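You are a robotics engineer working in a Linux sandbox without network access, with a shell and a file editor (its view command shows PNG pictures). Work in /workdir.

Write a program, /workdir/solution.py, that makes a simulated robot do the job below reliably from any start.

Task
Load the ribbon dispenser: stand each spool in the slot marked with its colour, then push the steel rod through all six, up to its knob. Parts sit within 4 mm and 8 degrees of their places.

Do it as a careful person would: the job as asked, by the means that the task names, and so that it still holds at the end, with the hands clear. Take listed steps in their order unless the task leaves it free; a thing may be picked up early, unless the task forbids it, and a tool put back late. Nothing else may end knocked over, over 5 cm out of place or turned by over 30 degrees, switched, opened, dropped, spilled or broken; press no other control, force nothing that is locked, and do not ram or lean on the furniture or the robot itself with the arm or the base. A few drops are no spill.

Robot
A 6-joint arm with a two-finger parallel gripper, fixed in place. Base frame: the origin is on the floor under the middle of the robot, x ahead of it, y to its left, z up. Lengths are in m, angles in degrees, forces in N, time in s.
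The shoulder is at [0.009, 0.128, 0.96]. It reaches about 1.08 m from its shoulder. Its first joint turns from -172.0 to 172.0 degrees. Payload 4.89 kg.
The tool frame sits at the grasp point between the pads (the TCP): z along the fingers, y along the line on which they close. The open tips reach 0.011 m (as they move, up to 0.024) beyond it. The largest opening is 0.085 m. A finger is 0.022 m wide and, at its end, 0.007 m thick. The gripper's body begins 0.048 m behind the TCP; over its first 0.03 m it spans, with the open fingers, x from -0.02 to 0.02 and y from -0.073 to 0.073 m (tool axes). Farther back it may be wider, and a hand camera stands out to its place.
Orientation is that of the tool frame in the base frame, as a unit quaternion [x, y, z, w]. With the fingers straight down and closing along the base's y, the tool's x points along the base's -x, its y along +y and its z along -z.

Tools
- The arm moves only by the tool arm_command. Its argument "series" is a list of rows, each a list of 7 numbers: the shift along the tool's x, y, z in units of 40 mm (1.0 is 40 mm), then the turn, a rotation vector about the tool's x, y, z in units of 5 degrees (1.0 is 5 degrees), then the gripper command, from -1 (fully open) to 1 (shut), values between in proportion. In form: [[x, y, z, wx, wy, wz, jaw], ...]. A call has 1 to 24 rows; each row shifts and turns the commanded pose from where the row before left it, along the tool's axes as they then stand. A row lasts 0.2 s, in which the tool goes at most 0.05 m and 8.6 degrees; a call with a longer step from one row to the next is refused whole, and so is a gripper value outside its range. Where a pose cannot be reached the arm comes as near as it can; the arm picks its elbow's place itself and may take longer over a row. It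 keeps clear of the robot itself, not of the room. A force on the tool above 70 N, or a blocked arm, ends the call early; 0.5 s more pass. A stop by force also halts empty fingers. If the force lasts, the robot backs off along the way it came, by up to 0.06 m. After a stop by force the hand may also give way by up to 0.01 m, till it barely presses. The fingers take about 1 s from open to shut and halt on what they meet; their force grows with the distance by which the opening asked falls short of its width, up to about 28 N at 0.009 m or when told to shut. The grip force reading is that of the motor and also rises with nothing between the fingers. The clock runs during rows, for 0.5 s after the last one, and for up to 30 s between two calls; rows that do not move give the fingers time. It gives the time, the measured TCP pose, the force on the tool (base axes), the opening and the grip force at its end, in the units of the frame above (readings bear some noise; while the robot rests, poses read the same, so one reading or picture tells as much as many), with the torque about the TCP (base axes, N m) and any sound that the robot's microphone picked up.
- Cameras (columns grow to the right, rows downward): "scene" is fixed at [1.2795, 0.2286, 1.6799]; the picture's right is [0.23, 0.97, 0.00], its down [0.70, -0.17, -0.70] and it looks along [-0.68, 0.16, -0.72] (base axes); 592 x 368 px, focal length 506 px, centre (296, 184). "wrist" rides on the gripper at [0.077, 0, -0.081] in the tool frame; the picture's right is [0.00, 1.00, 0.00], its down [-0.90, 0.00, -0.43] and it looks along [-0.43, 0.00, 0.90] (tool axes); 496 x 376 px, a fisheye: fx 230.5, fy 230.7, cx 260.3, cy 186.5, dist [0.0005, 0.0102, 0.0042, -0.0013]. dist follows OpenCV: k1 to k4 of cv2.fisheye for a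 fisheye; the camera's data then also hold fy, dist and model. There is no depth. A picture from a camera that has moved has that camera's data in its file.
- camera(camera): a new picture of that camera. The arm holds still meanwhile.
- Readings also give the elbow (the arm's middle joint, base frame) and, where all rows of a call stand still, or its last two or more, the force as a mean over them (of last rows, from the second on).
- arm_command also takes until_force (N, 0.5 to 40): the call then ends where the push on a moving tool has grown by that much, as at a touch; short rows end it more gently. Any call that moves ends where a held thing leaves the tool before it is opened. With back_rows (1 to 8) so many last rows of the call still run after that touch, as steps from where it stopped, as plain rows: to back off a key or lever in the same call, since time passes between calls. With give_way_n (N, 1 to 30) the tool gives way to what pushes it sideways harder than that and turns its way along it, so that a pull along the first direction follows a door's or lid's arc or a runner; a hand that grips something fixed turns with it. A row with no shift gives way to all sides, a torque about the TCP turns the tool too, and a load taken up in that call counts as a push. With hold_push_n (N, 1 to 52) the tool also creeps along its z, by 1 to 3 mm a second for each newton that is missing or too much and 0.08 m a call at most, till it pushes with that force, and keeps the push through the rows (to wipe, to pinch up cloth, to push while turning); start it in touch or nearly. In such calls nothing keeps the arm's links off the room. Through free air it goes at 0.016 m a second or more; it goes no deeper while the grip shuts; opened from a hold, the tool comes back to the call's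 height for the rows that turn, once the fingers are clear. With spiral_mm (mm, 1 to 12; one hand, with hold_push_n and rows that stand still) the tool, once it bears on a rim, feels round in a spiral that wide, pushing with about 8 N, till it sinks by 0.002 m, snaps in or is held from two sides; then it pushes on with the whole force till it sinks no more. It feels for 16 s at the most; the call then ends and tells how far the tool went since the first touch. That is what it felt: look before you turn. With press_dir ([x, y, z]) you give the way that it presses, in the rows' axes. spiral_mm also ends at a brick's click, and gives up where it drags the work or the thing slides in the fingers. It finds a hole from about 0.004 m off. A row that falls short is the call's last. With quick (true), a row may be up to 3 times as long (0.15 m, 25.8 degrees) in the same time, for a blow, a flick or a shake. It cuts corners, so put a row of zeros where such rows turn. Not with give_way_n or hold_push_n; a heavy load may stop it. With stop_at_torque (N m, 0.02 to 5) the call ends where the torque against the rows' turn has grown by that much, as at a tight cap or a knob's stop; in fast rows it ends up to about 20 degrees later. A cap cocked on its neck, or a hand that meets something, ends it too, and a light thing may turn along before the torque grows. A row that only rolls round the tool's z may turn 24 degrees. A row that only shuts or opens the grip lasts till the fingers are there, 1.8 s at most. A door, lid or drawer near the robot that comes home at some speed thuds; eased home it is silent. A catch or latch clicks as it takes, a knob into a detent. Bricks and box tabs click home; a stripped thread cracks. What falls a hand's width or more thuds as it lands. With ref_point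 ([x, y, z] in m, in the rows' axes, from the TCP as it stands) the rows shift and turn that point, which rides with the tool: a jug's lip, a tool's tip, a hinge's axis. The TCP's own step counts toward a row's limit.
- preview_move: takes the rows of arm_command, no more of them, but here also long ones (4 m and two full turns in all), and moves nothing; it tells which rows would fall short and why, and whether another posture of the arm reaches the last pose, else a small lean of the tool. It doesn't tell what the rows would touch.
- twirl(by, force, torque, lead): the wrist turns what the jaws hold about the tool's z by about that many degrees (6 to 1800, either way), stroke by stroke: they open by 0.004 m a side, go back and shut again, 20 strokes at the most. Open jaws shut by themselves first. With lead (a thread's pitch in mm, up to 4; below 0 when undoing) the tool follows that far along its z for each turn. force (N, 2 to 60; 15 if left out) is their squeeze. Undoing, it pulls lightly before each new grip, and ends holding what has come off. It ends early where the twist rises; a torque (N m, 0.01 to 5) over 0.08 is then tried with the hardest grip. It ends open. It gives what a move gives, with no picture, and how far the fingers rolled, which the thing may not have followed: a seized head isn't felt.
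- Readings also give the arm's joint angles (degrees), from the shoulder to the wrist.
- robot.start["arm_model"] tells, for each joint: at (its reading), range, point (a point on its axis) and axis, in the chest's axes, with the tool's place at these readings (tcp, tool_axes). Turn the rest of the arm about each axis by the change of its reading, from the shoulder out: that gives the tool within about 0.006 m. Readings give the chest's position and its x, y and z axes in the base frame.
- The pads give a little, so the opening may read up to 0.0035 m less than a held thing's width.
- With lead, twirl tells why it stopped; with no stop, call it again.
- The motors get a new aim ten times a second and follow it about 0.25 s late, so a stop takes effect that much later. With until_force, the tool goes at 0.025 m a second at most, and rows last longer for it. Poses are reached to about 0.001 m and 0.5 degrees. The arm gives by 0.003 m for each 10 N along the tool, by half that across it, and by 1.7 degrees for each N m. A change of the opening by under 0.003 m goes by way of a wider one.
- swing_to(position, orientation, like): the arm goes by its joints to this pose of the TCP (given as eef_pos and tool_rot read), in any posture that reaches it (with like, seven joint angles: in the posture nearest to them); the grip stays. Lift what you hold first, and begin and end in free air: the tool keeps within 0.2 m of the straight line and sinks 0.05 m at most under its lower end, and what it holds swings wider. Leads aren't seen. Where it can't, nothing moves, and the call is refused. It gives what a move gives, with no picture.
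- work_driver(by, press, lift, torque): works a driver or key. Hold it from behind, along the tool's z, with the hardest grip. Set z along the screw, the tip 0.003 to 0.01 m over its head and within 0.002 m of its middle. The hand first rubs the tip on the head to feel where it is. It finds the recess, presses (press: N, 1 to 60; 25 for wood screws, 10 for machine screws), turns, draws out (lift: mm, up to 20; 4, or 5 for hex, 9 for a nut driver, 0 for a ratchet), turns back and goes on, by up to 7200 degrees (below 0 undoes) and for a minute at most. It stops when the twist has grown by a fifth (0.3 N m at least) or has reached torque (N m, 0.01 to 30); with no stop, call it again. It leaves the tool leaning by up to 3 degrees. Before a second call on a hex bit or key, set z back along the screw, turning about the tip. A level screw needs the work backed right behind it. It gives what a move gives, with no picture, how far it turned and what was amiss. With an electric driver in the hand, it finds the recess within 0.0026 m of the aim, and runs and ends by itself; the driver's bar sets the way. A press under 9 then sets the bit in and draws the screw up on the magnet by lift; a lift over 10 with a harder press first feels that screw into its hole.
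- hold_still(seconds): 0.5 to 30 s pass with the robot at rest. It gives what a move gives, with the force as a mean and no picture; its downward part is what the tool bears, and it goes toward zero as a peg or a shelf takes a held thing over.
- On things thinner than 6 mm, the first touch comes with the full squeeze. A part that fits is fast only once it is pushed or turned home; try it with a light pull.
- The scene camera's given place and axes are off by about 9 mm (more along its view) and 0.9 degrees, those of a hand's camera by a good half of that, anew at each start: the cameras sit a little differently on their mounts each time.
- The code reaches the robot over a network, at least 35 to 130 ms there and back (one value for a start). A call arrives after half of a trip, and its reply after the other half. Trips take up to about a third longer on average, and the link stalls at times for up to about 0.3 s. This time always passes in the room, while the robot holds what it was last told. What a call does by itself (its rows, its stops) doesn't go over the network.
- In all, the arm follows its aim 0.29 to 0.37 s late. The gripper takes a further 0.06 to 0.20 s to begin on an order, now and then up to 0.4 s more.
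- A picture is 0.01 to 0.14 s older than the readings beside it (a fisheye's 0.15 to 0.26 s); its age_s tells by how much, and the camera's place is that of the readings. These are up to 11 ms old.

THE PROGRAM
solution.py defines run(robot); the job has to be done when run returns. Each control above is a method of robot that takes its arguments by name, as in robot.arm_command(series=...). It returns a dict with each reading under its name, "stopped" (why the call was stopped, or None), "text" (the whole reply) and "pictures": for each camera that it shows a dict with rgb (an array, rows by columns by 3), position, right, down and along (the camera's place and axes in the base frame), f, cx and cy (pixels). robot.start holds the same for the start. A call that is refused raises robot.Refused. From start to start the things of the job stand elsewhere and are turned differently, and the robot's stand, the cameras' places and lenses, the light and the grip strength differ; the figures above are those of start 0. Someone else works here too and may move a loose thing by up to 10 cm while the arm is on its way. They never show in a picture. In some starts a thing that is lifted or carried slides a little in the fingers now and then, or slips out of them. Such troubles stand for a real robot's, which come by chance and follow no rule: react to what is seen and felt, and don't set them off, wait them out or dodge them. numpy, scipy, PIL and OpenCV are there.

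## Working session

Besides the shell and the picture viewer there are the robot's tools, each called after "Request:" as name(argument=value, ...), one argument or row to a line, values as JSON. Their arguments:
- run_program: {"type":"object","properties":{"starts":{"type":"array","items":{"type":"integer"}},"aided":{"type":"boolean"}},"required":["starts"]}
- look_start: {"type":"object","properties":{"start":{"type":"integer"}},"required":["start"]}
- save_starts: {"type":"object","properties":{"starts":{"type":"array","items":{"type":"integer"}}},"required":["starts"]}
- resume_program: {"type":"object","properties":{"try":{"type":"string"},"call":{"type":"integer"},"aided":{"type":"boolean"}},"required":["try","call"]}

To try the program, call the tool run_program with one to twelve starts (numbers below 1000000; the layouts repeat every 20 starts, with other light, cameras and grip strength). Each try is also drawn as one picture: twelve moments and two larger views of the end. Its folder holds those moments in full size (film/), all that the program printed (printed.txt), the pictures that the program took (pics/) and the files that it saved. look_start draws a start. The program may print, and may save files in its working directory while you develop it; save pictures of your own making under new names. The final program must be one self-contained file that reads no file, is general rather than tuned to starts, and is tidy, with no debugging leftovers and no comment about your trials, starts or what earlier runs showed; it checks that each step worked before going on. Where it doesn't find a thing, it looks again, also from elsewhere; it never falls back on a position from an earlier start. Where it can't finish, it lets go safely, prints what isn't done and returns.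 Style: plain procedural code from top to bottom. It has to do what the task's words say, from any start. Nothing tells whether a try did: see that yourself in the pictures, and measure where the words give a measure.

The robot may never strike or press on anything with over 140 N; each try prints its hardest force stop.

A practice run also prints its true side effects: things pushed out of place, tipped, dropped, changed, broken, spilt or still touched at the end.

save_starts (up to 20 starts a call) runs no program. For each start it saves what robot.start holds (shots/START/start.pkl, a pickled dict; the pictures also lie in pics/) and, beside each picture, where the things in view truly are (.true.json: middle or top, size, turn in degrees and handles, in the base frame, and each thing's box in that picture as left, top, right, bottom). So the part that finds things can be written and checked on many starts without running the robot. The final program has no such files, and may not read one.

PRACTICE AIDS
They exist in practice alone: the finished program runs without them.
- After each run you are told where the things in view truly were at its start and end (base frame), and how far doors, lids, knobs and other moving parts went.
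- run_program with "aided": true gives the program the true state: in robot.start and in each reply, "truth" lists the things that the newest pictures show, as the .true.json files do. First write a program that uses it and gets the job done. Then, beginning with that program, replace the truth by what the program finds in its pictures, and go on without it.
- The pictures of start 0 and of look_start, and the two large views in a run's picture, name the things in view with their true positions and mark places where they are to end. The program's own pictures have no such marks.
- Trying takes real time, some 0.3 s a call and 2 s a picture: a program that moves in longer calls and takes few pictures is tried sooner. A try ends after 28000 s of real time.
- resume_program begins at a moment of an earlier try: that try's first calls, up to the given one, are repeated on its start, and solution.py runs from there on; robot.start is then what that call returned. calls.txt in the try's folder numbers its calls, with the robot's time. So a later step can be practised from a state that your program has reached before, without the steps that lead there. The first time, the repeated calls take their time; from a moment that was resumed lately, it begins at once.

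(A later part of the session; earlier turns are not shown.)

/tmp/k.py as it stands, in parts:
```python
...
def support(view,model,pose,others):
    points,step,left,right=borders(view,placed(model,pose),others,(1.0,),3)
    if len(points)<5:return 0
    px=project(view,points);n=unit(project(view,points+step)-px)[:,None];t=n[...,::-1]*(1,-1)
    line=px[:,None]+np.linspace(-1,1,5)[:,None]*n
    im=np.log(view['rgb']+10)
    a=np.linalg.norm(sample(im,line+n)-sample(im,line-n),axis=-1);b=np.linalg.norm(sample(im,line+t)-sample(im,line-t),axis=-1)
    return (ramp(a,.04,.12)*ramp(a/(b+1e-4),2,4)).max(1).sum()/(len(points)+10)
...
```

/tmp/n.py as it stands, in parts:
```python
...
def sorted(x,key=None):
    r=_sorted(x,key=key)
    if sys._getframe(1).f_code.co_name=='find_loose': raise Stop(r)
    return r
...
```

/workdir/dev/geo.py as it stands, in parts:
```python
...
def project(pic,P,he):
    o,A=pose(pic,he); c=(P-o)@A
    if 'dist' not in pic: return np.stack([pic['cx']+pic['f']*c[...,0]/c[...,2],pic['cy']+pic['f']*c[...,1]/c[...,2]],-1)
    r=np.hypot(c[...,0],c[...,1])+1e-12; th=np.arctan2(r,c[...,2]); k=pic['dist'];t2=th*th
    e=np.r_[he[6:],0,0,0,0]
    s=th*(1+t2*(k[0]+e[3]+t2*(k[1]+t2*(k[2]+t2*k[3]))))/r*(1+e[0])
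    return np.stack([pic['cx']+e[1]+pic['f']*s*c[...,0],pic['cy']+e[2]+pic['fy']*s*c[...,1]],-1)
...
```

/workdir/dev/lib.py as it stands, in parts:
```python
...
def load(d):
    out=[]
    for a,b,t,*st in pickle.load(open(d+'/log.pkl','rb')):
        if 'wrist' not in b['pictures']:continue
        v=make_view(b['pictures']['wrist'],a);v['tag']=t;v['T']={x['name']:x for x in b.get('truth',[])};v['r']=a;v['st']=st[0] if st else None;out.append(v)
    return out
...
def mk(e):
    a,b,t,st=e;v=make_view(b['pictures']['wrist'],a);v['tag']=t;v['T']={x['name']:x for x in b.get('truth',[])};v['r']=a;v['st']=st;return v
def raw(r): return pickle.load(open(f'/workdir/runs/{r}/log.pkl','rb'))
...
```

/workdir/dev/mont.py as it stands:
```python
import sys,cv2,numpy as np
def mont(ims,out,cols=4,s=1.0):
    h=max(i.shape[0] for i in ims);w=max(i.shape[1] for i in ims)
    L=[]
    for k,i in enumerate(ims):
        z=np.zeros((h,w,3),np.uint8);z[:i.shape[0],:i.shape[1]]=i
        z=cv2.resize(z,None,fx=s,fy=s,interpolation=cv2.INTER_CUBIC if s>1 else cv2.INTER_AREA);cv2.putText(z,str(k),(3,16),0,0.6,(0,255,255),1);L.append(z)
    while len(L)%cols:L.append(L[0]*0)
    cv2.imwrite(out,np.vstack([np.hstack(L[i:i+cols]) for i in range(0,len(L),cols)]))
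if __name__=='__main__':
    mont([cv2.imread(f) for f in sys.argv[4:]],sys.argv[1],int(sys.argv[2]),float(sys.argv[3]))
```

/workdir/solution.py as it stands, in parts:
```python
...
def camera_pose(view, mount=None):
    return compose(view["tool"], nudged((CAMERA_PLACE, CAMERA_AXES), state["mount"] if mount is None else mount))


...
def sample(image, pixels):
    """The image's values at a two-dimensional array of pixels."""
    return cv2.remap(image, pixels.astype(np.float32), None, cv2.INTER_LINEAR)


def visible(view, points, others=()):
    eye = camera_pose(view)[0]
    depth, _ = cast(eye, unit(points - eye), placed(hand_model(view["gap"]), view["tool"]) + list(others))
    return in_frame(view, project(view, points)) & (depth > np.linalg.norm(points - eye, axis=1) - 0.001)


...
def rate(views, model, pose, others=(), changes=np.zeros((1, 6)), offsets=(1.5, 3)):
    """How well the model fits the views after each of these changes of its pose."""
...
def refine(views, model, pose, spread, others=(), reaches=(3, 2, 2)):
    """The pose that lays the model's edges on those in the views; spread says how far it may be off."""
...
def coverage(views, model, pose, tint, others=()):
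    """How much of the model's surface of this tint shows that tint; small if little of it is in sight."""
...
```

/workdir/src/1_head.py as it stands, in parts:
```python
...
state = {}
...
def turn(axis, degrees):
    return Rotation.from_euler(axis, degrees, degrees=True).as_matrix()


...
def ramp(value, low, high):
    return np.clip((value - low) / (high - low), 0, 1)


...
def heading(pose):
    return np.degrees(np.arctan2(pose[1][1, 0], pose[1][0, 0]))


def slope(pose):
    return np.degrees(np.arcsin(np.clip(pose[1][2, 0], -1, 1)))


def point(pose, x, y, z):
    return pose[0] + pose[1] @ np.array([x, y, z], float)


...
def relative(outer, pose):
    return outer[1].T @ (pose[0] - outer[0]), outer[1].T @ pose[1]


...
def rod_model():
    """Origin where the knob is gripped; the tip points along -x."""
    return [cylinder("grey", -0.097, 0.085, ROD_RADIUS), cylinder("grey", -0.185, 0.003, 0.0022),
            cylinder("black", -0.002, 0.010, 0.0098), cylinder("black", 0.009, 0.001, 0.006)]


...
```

View /tmp/m.png

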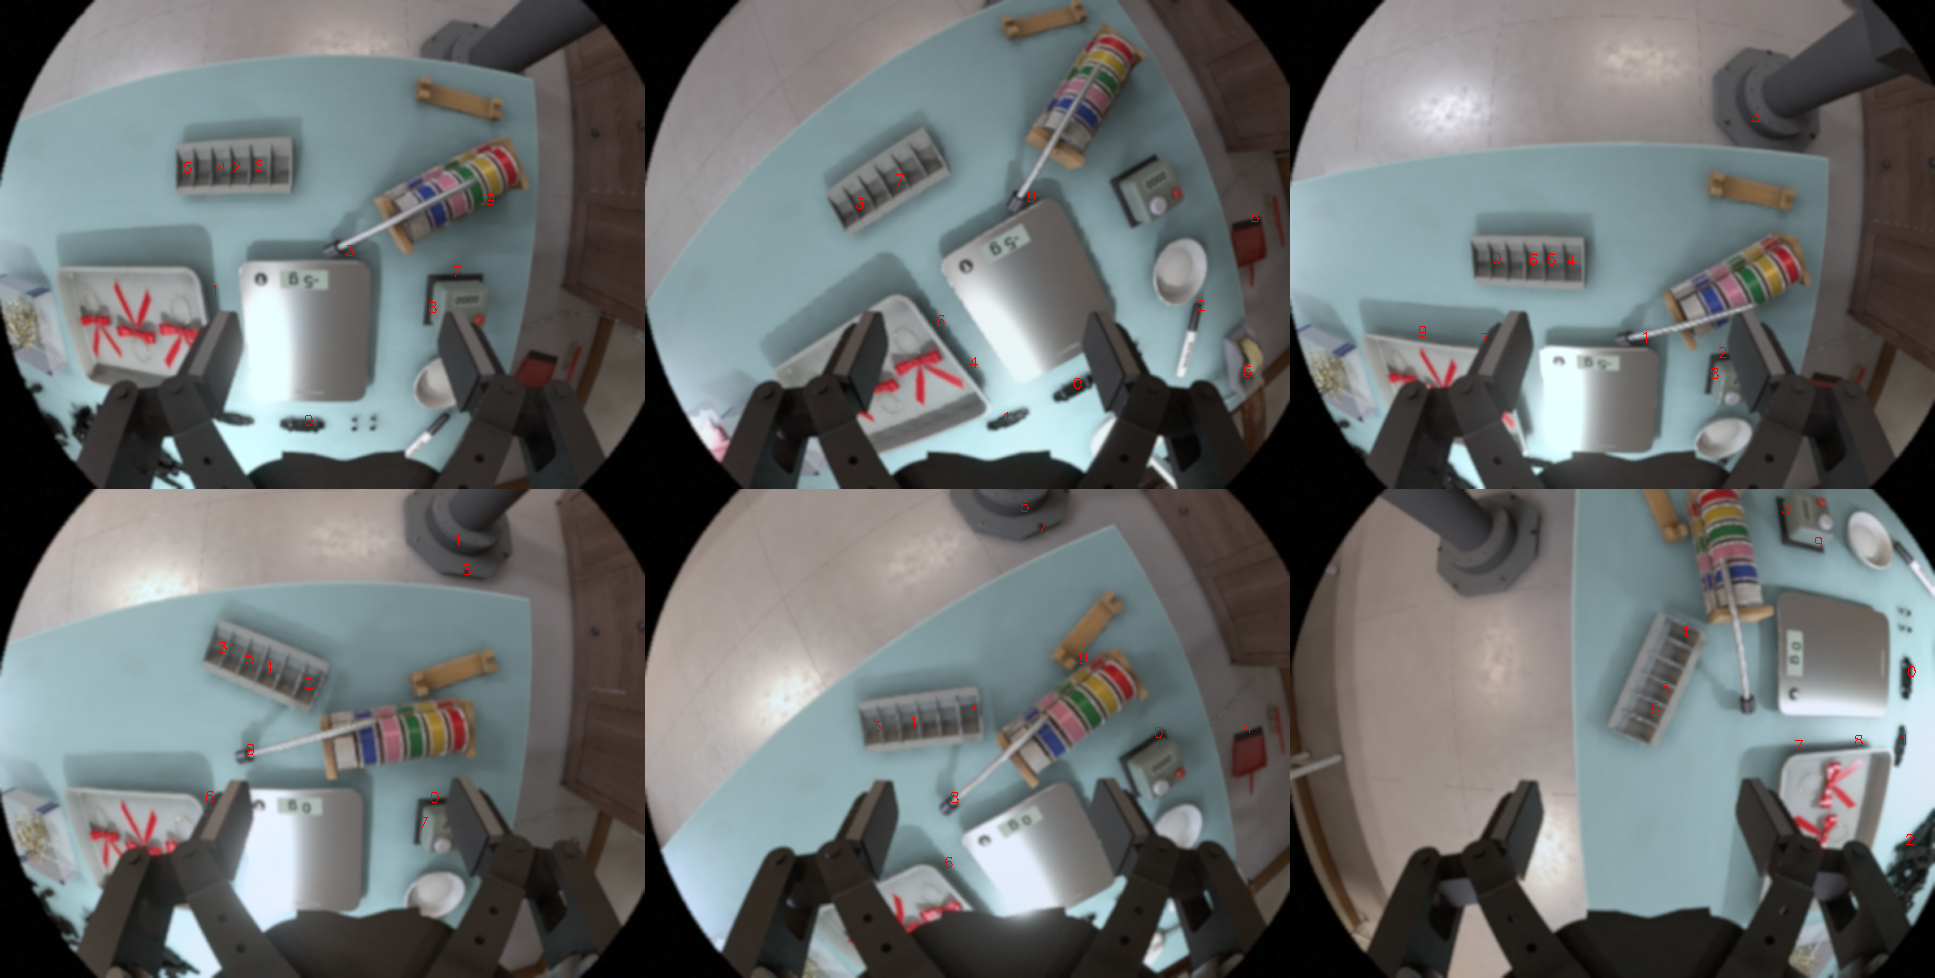

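```bash
cd /workdir && cat > /tmp/t4.py <<'E'
exec(open('/workdir/dev/lib.py').read())
import os
# collect every overview picture taken while a loose rod was sought, with its true pose
D=[]
for d in sorted(glob.glob('/workdir/runs/*')):
    if not os.path.exists(d+'/log.pkl'): continue
    r=os.path.basename(d)
    if int(r[:3])<12: continue
    try: L=raw(r)
    except Exception: continue
    for i,e in enumerate(L):
        if len(e)<4 or not e[3] or e[3].get('rod at rest',True) or not('overviews' in e[2] or 'find_loose' in e[2] or 'find_rod' in e[2]): continue
        T={x['name']:x for x in e[1].get('truth',[])}
        if 'steel rod' in T: D.append((r,i,e,T['steel rod']))
pickle.dump(D,open('/tmp/rodset.pkl','wb'))
last=None
for r,i,e,T in D:
    k=(r,tuple(T['centre']))
    if k!=last: print(); print(r,T['centre'],T['yaw'],T['tilt'],end=': ')
    last=k; print(f"{i}{'o' if 'overv' in e[2] else ''}",end=' ')
E
OMP_NUM_THREADS=1 python /tmp/t4.py
```

```text
012_start4 [0.449, 0.417, 0.725] -104.0 90: 32o 33 34 
012_start4 [0.449, 0.419, 0.725] -104.0 90: 36o 37 38 40o 41 42 44o 45 46 48o 49 50 52o 53 54 
012_start4 [0.449, 0.42, 0.725] -105.0 90: 56o 57 58 
013_start3 [0.545, 0.52, 1.022] -67.0 129: 30o 
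013_start3 [0.441, 0.494, 0.725] -83.0 90: 37o 38 39 
013_start3 [0.44, 0.494, 0.725] -83.0 90: 46o 47 48 
013_start3 [0.441, 0.495, 0.725] -83.0 90: 55o 56 57 
013_start3 [0.444, 0.585, 0.754] 29.0 114: 63o 64 65 
013_start3 [0.441, 0.494, 0.725] -83.0 90: 72o 73 74 
013_start3 [0.44, 0.494, 0.725] -82.0 90: 81o 82 83 
013_start3 [0.441, 0.494, 0.725] -83.0 90: 90o 91 92 
013_start4 [0.45, 0.417, 0.725] -103.0 90: 29o 30 31 
013_start7 [0.291, 0.554, 0.712] 88.0 88: 29o 30 31 32o 33 34 35o 36 37 38o 39 40 41o 42 43 44o 45 46 47o 48 49 
015_start7 [0.291, 0.554, 0.712] 88.0 88: 0o 1 2 3o 4 5 6o 7 8 
015_start7 [0.327, 0.552, 0.712] 89.0 88: 9o 10 11 
017_start21 [-0.126, 0.541, 0.007] 93.0 88: 39o 40 41 42 43 44 45 46o 47 48 49 50 51 52 53o 54 55 56 57 58 59 60o 61 62 63 64 65 66 67o 68 69 70 71 72 73 74o 75 76 77 78 79 80 
017_start35 [0.326, 0.397, 0.725] -87.0 90: 39o 40 41 
018_start23 [0.515, 0.549, 0.712] -79.0 88: 40o 41 42 43o 44 45 46o 47 48 
018_start23 [0.55, 0.558, 0.712] -81.0 88: 49o 50 51 52o 53 54 
018_start23 [0.583, 0.563, 0.712] -81.0 88: 55o 56 57 58o 59 60 
018_start23 [0.618, 0.568, 0.712] -81.0 88: 61o 62 63 
018_start29 [0.505, 0.408, 0.709] 163.0 86: 59o 60 61 62 63 64o 65 66 
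018_start36 [0.344, 0.527, 0.714] 119.0 89: 37o 38 39 
019_start33 [0.485, 0.516, 0.766] -136.0 122: 36o 37 38 39o 40 41 42 43 44 45 46o 47 48 49 50 51 52 53o 54 55 56 57 58o 59 60 61 62 63 64 65o 66 67 68 69 70 71 
019_start40 [0.39, 0.49, 0.742] -139.0 69: 44o 45 46 47 48 49 50 51o 52 53 54o 55 56 
019_start44 [0.684, 0.597, 0.712] -102.0 88: 44o 45 46 
019_start48 [0.312, 0.474, 0.712] -83.0 88: 46o 47 48 49o 50 51 52o 53 54 
019_start48 [0.347, 0.479, 0.712] -83.0 88: 55o 56 57 
028_start213 [0.385, 0.359, 0.725] -98.0 90: 30o 31 32 
028_start231 [0.53, 0.699, 0.753] -142.0 113: 36o 37 38 39o 40 41 42 43 44 45 46o 47 48 49 50 51 52 53o 54 55 56 57 58o 59 60 61 62 63 64 65o 66 67 68 69 
028_start281 [-0.092, 0.304, 0.007] 152.0 88: 33o 34 35 36 37 38 39 40o 41 42 43 44 45 46 47o 48 49 50 51 52 53 54o 55 56 57 58 59o 60 61 62o 63 64 65 66 67 68 
030_start268 [0.276, 0.414, 0.725] -94.0 90: 30o 31 32 
```

```bash
cd /workdir && cat > /tmp/t5.py <<'E'
exec(open('/workdir/dev/lib.py').read())
D=pickle.load(open('/tmp/rodset.pkl','rb'))
G={}
for r,i,e,T in D:
    if .7<T['centre'][2]<.9: G.setdefault((r,tuple(T['centre'])),[]).append((i,e,T))
out=[]
for (r,c),E in G.items():
    state.update(E[0][1][3]); T=E[0][2]
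    V=[mk(e) for i,e,_ in E]; V=[v for v in V if visible(v,np.array([c])).all()][:4]
    best=(-1,None)
    for yaw in range(0,360,4):
        for s in (1,-1):
            ax=turn('z',yaw)@turn('y',s*(T['tilt']-90)); p=(np.array(c)+.089*ax[:,0],ax)
            m=np.mean([support(v,rod_model(),p) for v in V])+rate(V,rod_model(),p)[0]
            if m>best[0]: best=(m,p)
    p=refine(V,rod_model(),best[1],(.002,.002,.002,0,1,2))
    print(r,c,round(heading(p)),round(slope(p)),[(round(support(v,rod_model(),p),2),round(float(coverage([v],rod_model(),p,'black')),2),round(rate([v],rod_model(),p)[0],2)) for v in V],flush=True)
    out+=[(r,i,e,p) for i,e,_ in E]
pickle.dump(out,open('/tmp/rodset2.pkl','wb'))
E
OMP_NUM_THREADS=1 python /tmp/t5.py | sed 's/np.float64//g'
```

```text
012_start4 (0.449, 0.417, 0.725) -14 0 [(np.float32(0.66), 0.72, (0.62)), (np.float32(0.73), 0.75, (0.53)), (np.float32(0.87), 0.59, (0.7))]
012_start4 (0.449, 0.419, 0.725) -14 0 [(np.float32(0.65), 0.71, (0.61)), (np.float32(0.72), 0.72, (0.54)), (np.float32(0.85), 0.58, (0.69)), (np.float32(0.68), 0.71, (0.61))]
012_start4 (0.449, 0.42, 0.725) -15 0 [(np.float32(0.66), 0.71, (0.61)), (np.float32(0.76), 0.74, (0.55)), (np.float32(0.86), 0.57, (0.69))]
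013_start3 (0.441, 0.494, 0.725) 8 1 [(np.float32(0.63), 0.63, (0.53)), (np.float32(0.75), 0.43, (0.6)), (np.float32(0.85), 0.43, (0.62)), (np.float32(0.65), 0.67, (0.59))]
013_start3 (0.44, 0.494, 0.725) 7 1 [(np.float32(0.66), 0.68, (0.57)), (np.float32(0.74), 0.48, (0.62)), (np.float32(0.86), 0.41, (0.66)), (np.float32(0.65), 0.68, (0.58))]
013_start3 (0.441, 0.495, 0.725) 7 1 [(np.float32(0.65), 0.65, (0.55)), (np.float32(0.74), 0.49, (0.6)), (np.float32(0.84), 0.4, (0.63))]
013_start3 (0.444, 0.585, 0.754) -178 -24 [(np.float32(0.69), 0.91, (0.65)), (np.float32(0.85), 0.88, (0.71)), (np.float32(0.81), 0.92, (0.73))]
013_start4 (0.45, 0.417, 0.725) -14 0 [(np.float32(0.66), 0.61, (0.61)), (np.float32(0.77), 0.65, (0.53)), (np.float32(0.86), 0.54, (0.7))]
013_start7 (0.291, 0.554, 0.712) -1 2 [(np.float32(0.67), 0.81, (0.56)), (np.float32(0.78), 0.64, (0.6)), (np.float32(0.85), 0.69, (0.61)), (np.float32(0.66), 0.79, (0.59))]
015_start7 (0.291, 0.554, 0.712) -1 2 [(np.float32(0.66), 0.8, (0.56)), (np.float32(0.78), 0.66, (0.6)), (np.float32(0.84), 0.69, (0.61)), (np.float32(0.65), 0.8, (0.59))]
015_start7 (0.327, 0.552, 0.712) -2 3 [(np.float32(0.71), 0.68, (0.53)), (np.float32(0.81), 0.65, (0.56)), (np.float32(0.84), 0.53, (0.74))]
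017_start35 (0.326, 0.397, 0.725) 3 0 [(np.float32(0.7), 0.65, (0.6)), (np.float32(0.82), 0.65, (0.68)), (np.float32(0.88), 0.61, (0.71))]
018_start23 (0.515, 0.549, 0.712) 7 2 [(np.float32(0.75), 0.74, (0.76)), (np.float32(0.79), 0.52, (0.75)), (np.float32(0.87), 0.6, (0.76)), (np.float32(0.73), 0.71, (0.78))]
018_start23 (0.55, 0.558, 0.712) 8 3 [(np.float32(0.68), 0.62, (0.72)), (np.float32(0.76), 0.64, (0.72)), (np.float32(0.86), 0.6, (0.74)), (np.float32(0.7), 0.65, (0.73))]
018_start23 (0.583, 0.563, 0.712) 8 3 [(np.float32(0.72), 0.52, (0.76)), (np.float32(0.82), 0.62, (0.72)), (np.float32(0.88), 0.49, (0.75)), (np.float32(0.74), 0.54, (0.77))]
018_start23 (0.618, 0.568, 0.712) 8 2 [(np.float32(0.74), 0.55, (0.75)), (np.float32(0.79), 0.67, (0.75)), (np.float32(0.87), 0.52, (0.77))]
018_start29 (0.505, 0.408, 0.709) 74 5 [(np.float32(0.75), 0.6, (0.48)), (np.float32(0.79), 0.7, (0.48)), (np.float32(0.73), 0.48, (0.44)), (np.float32(0.74), 0.52, (0.69))]
018_start36 (0.344, 0.527, 0.714) 29 0 [(np.float32(0.76), 0.77, (0.74)), (np.float32(0.88), 0.58, (0.76)), (np.float32(0.9), 0.45, (0.78))]
019_start33 (0.485, 0.516, 0.766) 33 -33 [(np.float32(0.68), 0.33, (0.52)), (np.float32(0.69), 0.22, (0.49)), (np.float32(0.61), 0.0, (0.51)), (np.float32(0.69), 0.26, (0.51))]
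019_start40 (0.39, 0.49, 0.742) 137 20 [(np.float32(0.73), 0.36, (0.58)), (np.float32(0.84), 0.48, (0.61)), (np.float32(0.85), 0.46, (0.57)), (np.float32(0.76), 0.24, (0.6))]
019_start44 (0.684, 0.597, 0.712) -11 2 [(np.float32(0.72), 0.55, (0.73)), (np.float32(0.8), 0.51, (0.78)), (np.float32(0.84), 0.74, (0.82))]
019_start48 (0.312, 0.474, 0.712) 7 3 [(np.float32(0.77), 0.81, (0.63)), (np.float32(0.8), 0.78, (0.56)), (np.float32(0.88), 0.55, (0.75)), (np.float32(0.72), 0.83, (0.62))]
019_start48 (0.347, 0.479, 0.712) 7 -1 [(np.float32(0.72), 0.76, (0.65)), (np.float32(0.78), 0.72, (0.62)), (np.float32(0.8), 0.56, (0.68))]
028_start213 (0.385, 0.359, 0.725) -8 -3 [(np.float32(0.68), 0.87, (0.54)), (np.float32(0.74), 0.81, (0.6)), (np.float32(0.86), 0.76, (0.64))]
028_start231 (0.53, 0.699, 0.753) 20 -23 [(np.float32(0.81), 0.32, (0.57)), (np.float32(0.81), 0.57, (0.65)), (np.float32(0.81), 0.51, (0.54)), (np.float32(0.78), 0.29, (0.59))]
030_start268 (0.276, 0.414, 0.725) -4 0 [(np.float32(0.66), 0.62, (0.59)), (np.float32(0.76), 0.57, (0.62)), (np.float32(0.84), 0.69, (0.68))]
```

```bash
cd /workdir && cat > /tmp/sh.py <<'E'
def bars(view, height, count):
    """The rod's poses at this height where the view shows the clearest thin grey bars with a thicker dark end."""
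    cell = 0.002
    line = np.arange(-0.5, 0.5, cell)
    eye = camera_pose(view)[0]
    grid = np.stack(np.broadcast_arrays(eye[0] + line[:, None], eye[1] + line, height), -1)
    pixels = project(view, grid)
    layers = np.dstack([np.log(view["rgb"] + 10), 1 - view["maps"]["table"]])
    plan = sample(layers, pixels)
    plan[..., 3] *= visible(view, grid.reshape(-1, 3)).reshape(plan.shape[:2])
    found = []
    for yaw in range(0, 180, 2):
        axes = turn("z", yaw)
        places = (grid - eye) @ axes.T
        turned_plan = sample(plan, (places[..., 1::-1] - line[0]) / cell)
        along, across = (np.linalg.norm(g, axis=-1) for g in np.gradient(turned_plan[..., :3], axis=(0, 1)))
        edges = (ramp(across, 0.02, 0.06) * ramp(across / (along + 1e-4), 2, 4))
        bar = np.minimum(np.maximum(np.roll(edges, 2, 1),np.roll(edges, 3, 1)), np.maximum(np.roll(edges, -2, 1),np.roll(edges, -3, 1))) * turned_plan[..., 3]
        bar = bar * (1 - 0.25*(np.roll(turned_plan[...,3],5,1)+np.roll(turned_plan[...,3],-5,1)))
        bar = cv2.blur(bar, (1, 81))
        best = np.unravel_index(bar.argmax(), bar.shape)
        found.append((bar[best], eye + places[best], axes))
    found.sort(key=lambda entry: -entry[0])
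    kept = []
    for s, place, axes in found:
        if all(np.linalg.norm(place - k[0]) > 0.04 for k in kept):
            kept.append((place, axes, s))
    return kept[:count]
E
cat > /tmp/t6.py <<'E'
exec(open('/workdir/dev/lib.py').read());exec(open('/tmp/sh.py').read())
from multiprocessing import Pool
D=pickle.load(open('/tmp/rodset2.pkl','rb'))
seen={};J=[]
for k,(r,i,e,p) in enumerate(D):
    if 'overv' in e[2]:
        key=(r,tuple(np.round(p[0],2)));seen[key]=seen.get(key,0)+1
        if seen[key]<=(6 if abs(slope(p))>10 else 1): J.append(k)
def job(k):
    r,i,e,p=D[k];state.update(e[3]);v=mk(e);t=time.process_time()
    B=bars(v,state['table']+.02,8);eye=camera_pose(v)[0]
    ends=[eye+(q-eye)*(state['table']+.02-eye[2])/(q-eye)[2] for q in (point(p,-.012,0,0),point(p,-.188,0,0))]
    hit=[n for n,b in enumerate(B) if all(abs(relative(b[:2],(q,np.eye(3)))[0][1])<.007 for q in ends) and np.linalg.norm(b[0]-np.mean(ends,0))<.06]
    return r,i,round(slope(p)),hit,[round(relative(B[n][:2],(ends[0],np.eye(3)))[0][0]*1000) for n in hit],np.array([b[2] for b in B]),round(time.process_time()-t,1)
with Pool(2) as p:
    for o in p.imap(job,J): print(*o,flush=True)
E
OMP_NUM_THREADS=1 python /tmp/t6.py
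```

```text
012_start4 32 0 [] [] [0.54 0.5  0.48 0.45 0.44 0.42 0.38 0.36] 3.7
013_start3 37 1 [2] [92] [0.53 0.52 0.52 0.51 0.51 0.5  0.46 0.44] 3.7
013_start3 63 -24 [] [] [0.74 0.74 0.71 0.55 0.51 0.44 0.42 0.3 ] 3.6
013_start4 29 0 [] [] [0.53 0.51 0.5  0.5  0.44 0.4  0.38 0.38] 3.6
013_start7 29 2 [0] [76] [0.6  0.58 0.57 0.57 0.55 0.48 0.48 0.47] 3.5
015_start7 0 2 [0] [-74] [0.59 0.56 0.55 0.52 0.52 0.51 0.49 0.48] 3.7
015_start7 9 3 [4] [-84] [0.98 0.82 0.62 0.62 0.59 0.58 0.54 0.52] 3.5
017_start35 39 0 [] [] [0.56 0.56 0.54 0.5  0.48 0.47 0.4  0.38] 3.4
018_start23 40 2 [0] [67] [0.9  0.71 0.65 0.57 0.57 0.52 0.35 0.32] 3.4
018_start23 49 3 [0] [85] [0.93 0.87 0.6  0.53 0.5  0.41 0.34 0.31] 2.9
018_start23 55 3 [0] [84] [0.87 0.83 0.6  0.56 0.53 0.51 0.45 0.38] 2.6
018_start23 61 2 [0] [75] [0.89 0.85 0.67 0.63 0.52 0.49 0.47 0.46] 3.3
018_start29 59 5 [3] [65] [0.99 0.78 0.71 0.64 0.61 0.59 0.51 0.49] 2.7
018_start36 37 0 [0] [76] [0.74 0.66 0.54 0.54 0.53 0.53 0.51 0.47] 3.3
019_start33 36 -33 [3] [62] [0.75 0.66 0.62 0.58 0.53 0.53 0.51 0.5 ] 2.6
019_start33 39 -33 [4] [58] [0.64 0.63 0.59 0.57 0.56 0.49 0.47 0.36] 3.3
019_start33 46 -33 [2] [77] [0.75 0.71 0.65 0.64 0.58 0.53 0.51 0.5 ] 2.6
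019_start33 53 -33 [4] [62] [0.95 0.8  0.69 0.57 0.55 0.5  0.5  0.5 ] 3.3
019_start33 58 -33 [4] [62] [0.75 0.75 0.63 0.61 0.56 0.36 0.35 0.29] 2.8
019_start33 65 -33 [5] [100] [0.75 0.75 0.75 0.74 0.67 0.63 0.62 0.56] 3.4
019_start40 44 20 [0] [69] [0.77 0.59 0.49 0.48 0.46 0.45 0.42 0.41] 3.5
019_start40 51 20 [0] [68] [0.85 0.67 0.61 0.6  0.5  0.49 0.42 0.36] 3.2
019_start40 54 20 [3] [73] [0.75 0.66 0.63 0.56 0.55 0.52 0.52 0.48] 3.6
019_start44 44 2 [1] [-83] [0.83 0.8  0.75 0.67 0.5  0.5  0.5  0.43] 3.2
019_start48 46 3 [2] [88] [0.75 0.72 0.69 0.59 0.51 0.51 0.49 0.43] 3.5
019_start48 55 -1 [0] [85] [0.79 0.6  0.57 0.55 0.55 0.5  0.5  0.5 ] 2.8
028_start213 30 -3 [] [] [0.73 0.55 0.51 0.49 0.47 0.45 0.37 0.36] 3.4
028_start231 36 -23 [5] [90] [0.75 0.74 0.7  0.65 0.62 0.61 0.49 0.49] 3.0
028_start231 39 -23 [0] [77] [0.62 0.61 0.59 0.53 0.49 0.46 0.45 0.41] 3.4
028_start231 46 -23 [] [] [0.75 0.74 0.64 0.61 0.57 0.5  0.5  0.5 ] 3.0
028_start231 53 -23 [1] [89] [0.7  0.57 0.54 0.52 0.51 0.5  0.48 0.38] 3.2
028_start231 58 -23 [1] [88] [0.57 0.57 0.53 0.53 0.52 0.47 0.47 0.4 ] 3.3
028_start231 65 -23 [3] [78] [0.75 0.75 0.71 0.61 0.6  0.59 0.45 0.43] 3.1
030_start268 30 0 [] [] [0.65 0.49 0.49 0.49 0.49 0.46 0.38 0.32] 2.7
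```

```bash
cd /workdir && cat > /tmp/sh.py <<'E'
def bars(view, height, count):
    cell = 0.002
    line = np.arange(-0.5, 0.5, cell)
    eye = camera_pose(view)[0]
    grid = np.stack(np.broadcast_arrays(eye[0] + line[:, None], eye[1] + line, height), -1)
    pixels = project(view, grid)
    plan = sample(np.dstack([np.log(view["rgb"] + 10), view["maps"]["grey"]]), pixels)
    plan[..., 3] *= visible(view, grid.reshape(-1, 3)).reshape(plan.shape[:2])
    found = []
    for yaw in range(0, 180, 2):
        axes = turn("z", yaw)
        places = (grid - eye) @ axes.T
        image = sample(plan, (places[..., 1::-1] - line[0]) / cell)
        left, right = ((image - np.roll(image, side, 1))[..., :3] for side in (-3, 3))
        bar = cv2.blur(ramp((left * right).sum(-1), 0.002, 0.02) * image[..., 3], (1, 81))
        best = np.unravel_index(bar.argmax(), bar.shape)
        found.append((bar[best], eye + places[best], axes))
    found.sort(key=lambda entry: -entry[0])
    kept = []
    for s, place, axes in found:
        if all(np.linalg.norm(place - k[0]) > 0.04 for k in kept):
            kept.append((place, axes, s))
    return kept[:count]
E
OMP_NUM_THREADS=1 python /tmp/t6.py
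```

```text
012_start4 32 0 [1] [-73] [0.94 0.91 0.9  0.86 0.82 0.77 0.68 0.61] 2.4
013_start3 37 1 [1] [81] [0.93 0.88 0.7  0.59 0.57 0.49 0.45 0.43] 2.1
013_start3 63 -24 [2] [-79] [1.   1.   0.89 0.54 0.51 0.5  0.49 0.49] 1.9
013_start4 29 0 [1] [-80] [0.96 0.96 0.94 0.83 0.75 0.6  0.57 0.53] 1.9
013_start7 29 2 [0] [82] [0.98 0.91 0.83 0.73 0.58 0.53 0.52 0.51] 1.9
015_start7 0 2 [0] [74] [0.99 0.92 0.76 0.74 0.64 0.61 0.58 0.54] 1.9
015_start7 9 3 [1] [-84] [1.   0.98 0.89 0.84 0.78 0.65 0.52 0.48] 2.0
017_start35 39 0 [0] [78] [0.97 0.94 0.68 0.62 0.56 0.47 0.41 0.4 ] 1.9
018_start23 40 2 [3] [79] [1.   0.96 0.83 0.68 0.61 0.6  0.59 0.56] 2.0
018_start23 49 3 [4] [63] [1.   1.   0.91 0.71 0.64 0.55 0.55 0.54] 2.0
018_start23 55 3 [2] [78] [1.   0.81 0.66 0.66 0.56 0.56 0.55 0.52] 2.0
018_start23 61 2 [3] [58] [0.94 0.87 0.71 0.67 0.63 0.61 0.5  0.5 ] 2.0
018_start29 59 5 [4] [82] [0.89 0.88 0.85 0.85 0.81 0.79 0.56 0.55] 1.9
018_start36 37 0 [2] [60] [0.94 0.85 0.84 0.82 0.69 0.61 0.49 0.44] 1.9
019_start33 36 -33 [2, 5] [74, 130] [1.   1.   1.   0.85 0.85 0.83 0.77 0.68] 2.1
019_start33 39 -33 [0] [68] [1.   1.   0.9  0.81 0.79 0.73 0.72 0.69] 2.0
019_start33 46 -33 [2] [78] [1.   1.   0.99 0.97 0.87 0.81 0.73 0.62] 2.5
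019_start33 53 -33 [0] [58] [0.95 0.94 0.92 0.61 0.57 0.53 0.39 0.34] 2.9
019_start33 58 -33 [7] [76] [1.   1.   1.   0.98 0.94 0.91 0.9  0.87] 2.4
019_start33 65 -33 [3] [76] [1.   1.   1.   0.98 0.86 0.64 0.63 0.62] 2.3
019_start40 44 20 [0] [64] [0.99 0.86 0.83 0.68 0.61 0.61 0.61 0.5 ] 2.2
019_start40 51 20 [1] [64] [1.   0.99 0.9  0.72 0.59 0.58 0.51 0.49] 2.0
019_start40 54 20 [5] [69] [1.   0.89 0.71 0.67 0.67 0.66 0.65 0.62] 2.0
019_start44 44 2 [1] [-79] [1.   1.   0.88 0.83 0.76 0.65 0.57 0.54] 2.1
019_start48 46 3 [] [] [1.   0.93 0.87 0.71 0.56 0.55 0.52 0.51] 2.1
019_start48 55 -1 [2] [77] [0.92 0.8  0.74 0.73 0.71 0.51 0.49 0.42] 2.4
028_start213 30 -3 [3] [-83] [0.87 0.72 0.69 0.64 0.6  0.6  0.56 0.5 ] 2.4
028_start231 36 -23 [3] [84] [1.   1.   0.99 0.96 0.93 0.91 0.79 0.66] 2.3
028_start231 39 -23 [0] [79] [0.98 0.94 0.85 0.77 0.73 0.7  0.59 0.58] 2.1
028_start231 46 -23 [5] [70] [1.   1.   0.95 0.93 0.77 0.75 0.72 0.6 ] 2.7
028_start231 53 -23 [1] [87] [0.95 0.91 0.79 0.6  0.59 0.52 0.52 0.51] 2.1
028_start231 58 -23 [0] [86] [1.   0.94 0.79 0.77 0.67 0.67 0.66 0.66] 2.3
028_start231 65 -23 [3] [69] [1.   1.   0.94 0.9  0.51 0.47 0.44 0.43] 2.0
030_start268 30 0 [1] [-81] [0.93 0.92 0.82 0.64 0.55 0.45 0.42 0.42] 2.2
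```

```bash
cd /workdir && cat > /tmp/sh.py <<'E'
def plan_view(view, height, cell):
    """A level grid at this height under the camera, its pixels, and where it is in sight."""
    line = np.arange(-0.55, 0.55, cell)
    eye = camera_pose(view)[0]
    grid = np.stack(np.broadcast_arrays(eye[0] + line[:, None], eye[1] + line, height), -1)
    return grid, project(view, grid), visible(view, grid.reshape(-1, 3)).reshape(grid.shape[:2])

def bars(view, height, count):
    cell = 0.002
    grid, pixels, seen = plan_view(view, height, cell)
    plan = np.dstack([sample(np.log(view["rgb"] + 10), pixels), sample(view["maps"]["grey"], pixels) * seen])
    middle, found = grid.mean((0, 1)), []
    for yaw in range(0, 180, 2):
        places = middle + (grid - middle) @ turn("z", yaw).T
        image = sample(plan, (places - grid[0, 0])[..., 1::-1] / cell)
        ridge = np.max([((image - np.roll(image, side, 1)) * (image - np.roll(image, -side, 1)))[..., :3].sum(-1) for side in SIDES], 0)
        bar = cv2.dilate(ramp(ridge, 0.002, HI) * image[..., 3], np.ones((1, 2)))
        strength = cv2.blur(bar, (1, 81)) - K * cv2.blur(bar, (3, 181))
        best = np.unravel_index(strength.argmax(), bar.shape)
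        found.append((strength[best], places[best], turn("z", yaw)))
    found.sort(key=lambda entry: -entry[0])
    kept = []
    for s, place, axes in found:
        if all(np.linalg.norm(place - k[0]) > 0.04 for k in kept):
            kept.append((place, axes, s))
    return kept[:count]
import os
SIDES=eval(os.environ.get('SIDES','(2,3)'));K=float(os.environ.get('K',.8));HI=float(os.environ.get('HI',.02))
E
OMP_NUM_THREADS=1 python /tmp/t6.py; for o in "HI=0.01" "K=0.6" "SIDES=(2,)"; do echo $o; env $o OMP_NUM_THREADS=1 python /tmp/t6.py | awk '{printf "%s ",$4}'; echo; done
```

```text
012_start4 32 0 [1] [-69] [0.65 0.65 0.59 0.57 0.38 0.34 0.34 0.33] 4.2
013_start3 37 1 [2] [80] [0.69 0.58 0.56 0.45 0.42 0.35 0.35 0.33] 3.8
013_start3 63 -24 [3] [-79] [0.65 0.62 0.6  0.59 0.53 0.48 0.4  0.38] 3.8
013_start4 29 0 [0] [-76] [0.69 0.67 0.6  0.56 0.46 0.35 0.33 0.33] 4.1
013_start7 29 2 [2] [62] [0.69 0.65 0.61 0.58 0.49 0.47 0.29 0.29] 4.0
015_start7 0 2 [2] [-80] [0.67 0.64 0.63 0.57 0.55 0.5  0.41 0.34] 4.3
015_start7 9 3 [1] [83] [0.64 0.62 0.61 0.55 0.55 0.53 0.41 0.35] 3.4
017_start35 39 0 [1] [77] [0.67 0.59 0.49 0.32 0.31 0.29 0.28 0.28] 4.2
018_start23 40 2 [3] [85] [0.66 0.66 0.51 0.48 0.4  0.39 0.39 0.39] 3.6
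018_start23 49 3 [4] [58] [0.66 0.64 0.63 0.62 0.58 0.39 0.38 0.35] 4.3
018_start23 55 3 [3] [59] [0.66 0.65 0.64 0.55 0.41 0.36 0.35 0.32] 3.6
018_start23 61 2 [3] [58] [0.69 0.63 0.62 0.51 0.45 0.43 0.37 0.32] 4.2
018_start29 59 5 [0] [86] [0.65 0.63 0.57 0.54 0.51 0.48 0.45 0.42] 3.5
018_start36 37 0 [1] [62] [0.66 0.62 0.55 0.53 0.41 0.41 0.39 0.38] 4.1
019_start33 36 -33 [3, 4] [64, 116] [0.65 0.64 0.6  0.58 0.53 0.5  0.48 0.47] 3.5
019_start33 39 -33 [4] [125] [0.72 0.61 0.53 0.5  0.49 0.44 0.44 0.4 ] 3.6
019_start33 46 -33 [6] [99] [0.64 0.64 0.64 0.61 0.6  0.6  0.6  0.53] 4.1
019_start33 53 -33 [1] [58] [0.65 0.64 0.55 0.44 0.37 0.36 0.33 0.3 ] 4.1
019_start33 58 -33 [] [] [0.7  0.68 0.66 0.65 0.64 0.63 0.61 0.53] 4.3
019_start33 65 -33 [6, 7] [76, 120] [0.73 0.68 0.65 0.63 0.58 0.57 0.55 0.54] 4.3
019_start40 44 20 [0] [63] [0.67 0.6  0.59 0.57 0.44 0.44 0.43 0.43] 4.4
019_start40 51 20 [1] [65] [0.73 0.66 0.64 0.46 0.4  0.37 0.36 0.35] 4.1
019_start40 54 20 [2] [68] [0.61 0.6  0.5  0.43 0.4  0.4  0.38 0.37] 4.2
019_start44 44 2 [1] [-79] [0.72 0.7  0.64 0.52 0.48 0.47 0.44 0.43] 4.1
019_start48 46 3 [] [] [0.66 0.58 0.58 0.46 0.43 0.37 0.36 0.35] 4.4
019_start48 55 -1 [2] [77] [0.61 0.58 0.53 0.48 0.43 0.37 0.34 0.31] 4.3
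028_start213 30 -3 [5] [-88] [0.55 0.53 0.52 0.47 0.45 0.44 0.42 0.42] 4.5
028_start231 36 -23 [3] [82] [0.68 0.63 0.62 0.58 0.57 0.48 0.43 0.35] 3.6
028_start231 39 -23 [1] [82] [0.69 0.63 0.58 0.48 0.47 0.45 0.43 0.4 ] 4.5
028_start231 46 -23 [5] [66] [0.68 0.64 0.64 0.63 0.54 0.52 0.5  0.47] 3.6
028_start231 53 -23 [1] [87] [0.68 0.59 0.53 0.51 0.4  0.37 0.34 0.33] 4.5
028_start231 58 -23 [1] [77] [0.66 0.61 0.57 0.49 0.47 0.42 0.4  0.37] 4.2
028_start231 65 -23 [0] [68] [0.65 0.64 0.63 0.57 0.56 0.49 0.34 0.32] 4.4
030_start268 30 0 [1] [-86] [0.62 0.58 0.36 0.35 0.33 0.32 0.3  0.29] 3.6
HI=0.01
[1] [2] [2] [0] [3] [3] [2] [1] [2] [3] [3] [3] [1] [1] [4, [5] [6] [1] [] [6] [0] [2] [2] [2] [] [2] [4] [3] [1] [7] [2] [2] [1] [1] 
K=0.6
[1] [1] [3] [0] [2] [1] [0] [1] [3] [4] [2] [3] [0] [1] [3, [3] [4] [1] [] [5, [0] [1] [2] [1] [] [2] [5] [3] [1] [5] [1] [1] [1] [1] 
SIDES=(2,)
[1] [1] [3] [0] [0] [0] [0] [0] [1] [3] [1] [1] [0] [0] [1, [1, [1] [0] [6] [3, [0] [1] [3] [0] [] [] [4] [0] [0] [2] [0] [0] [1] [0] 
```

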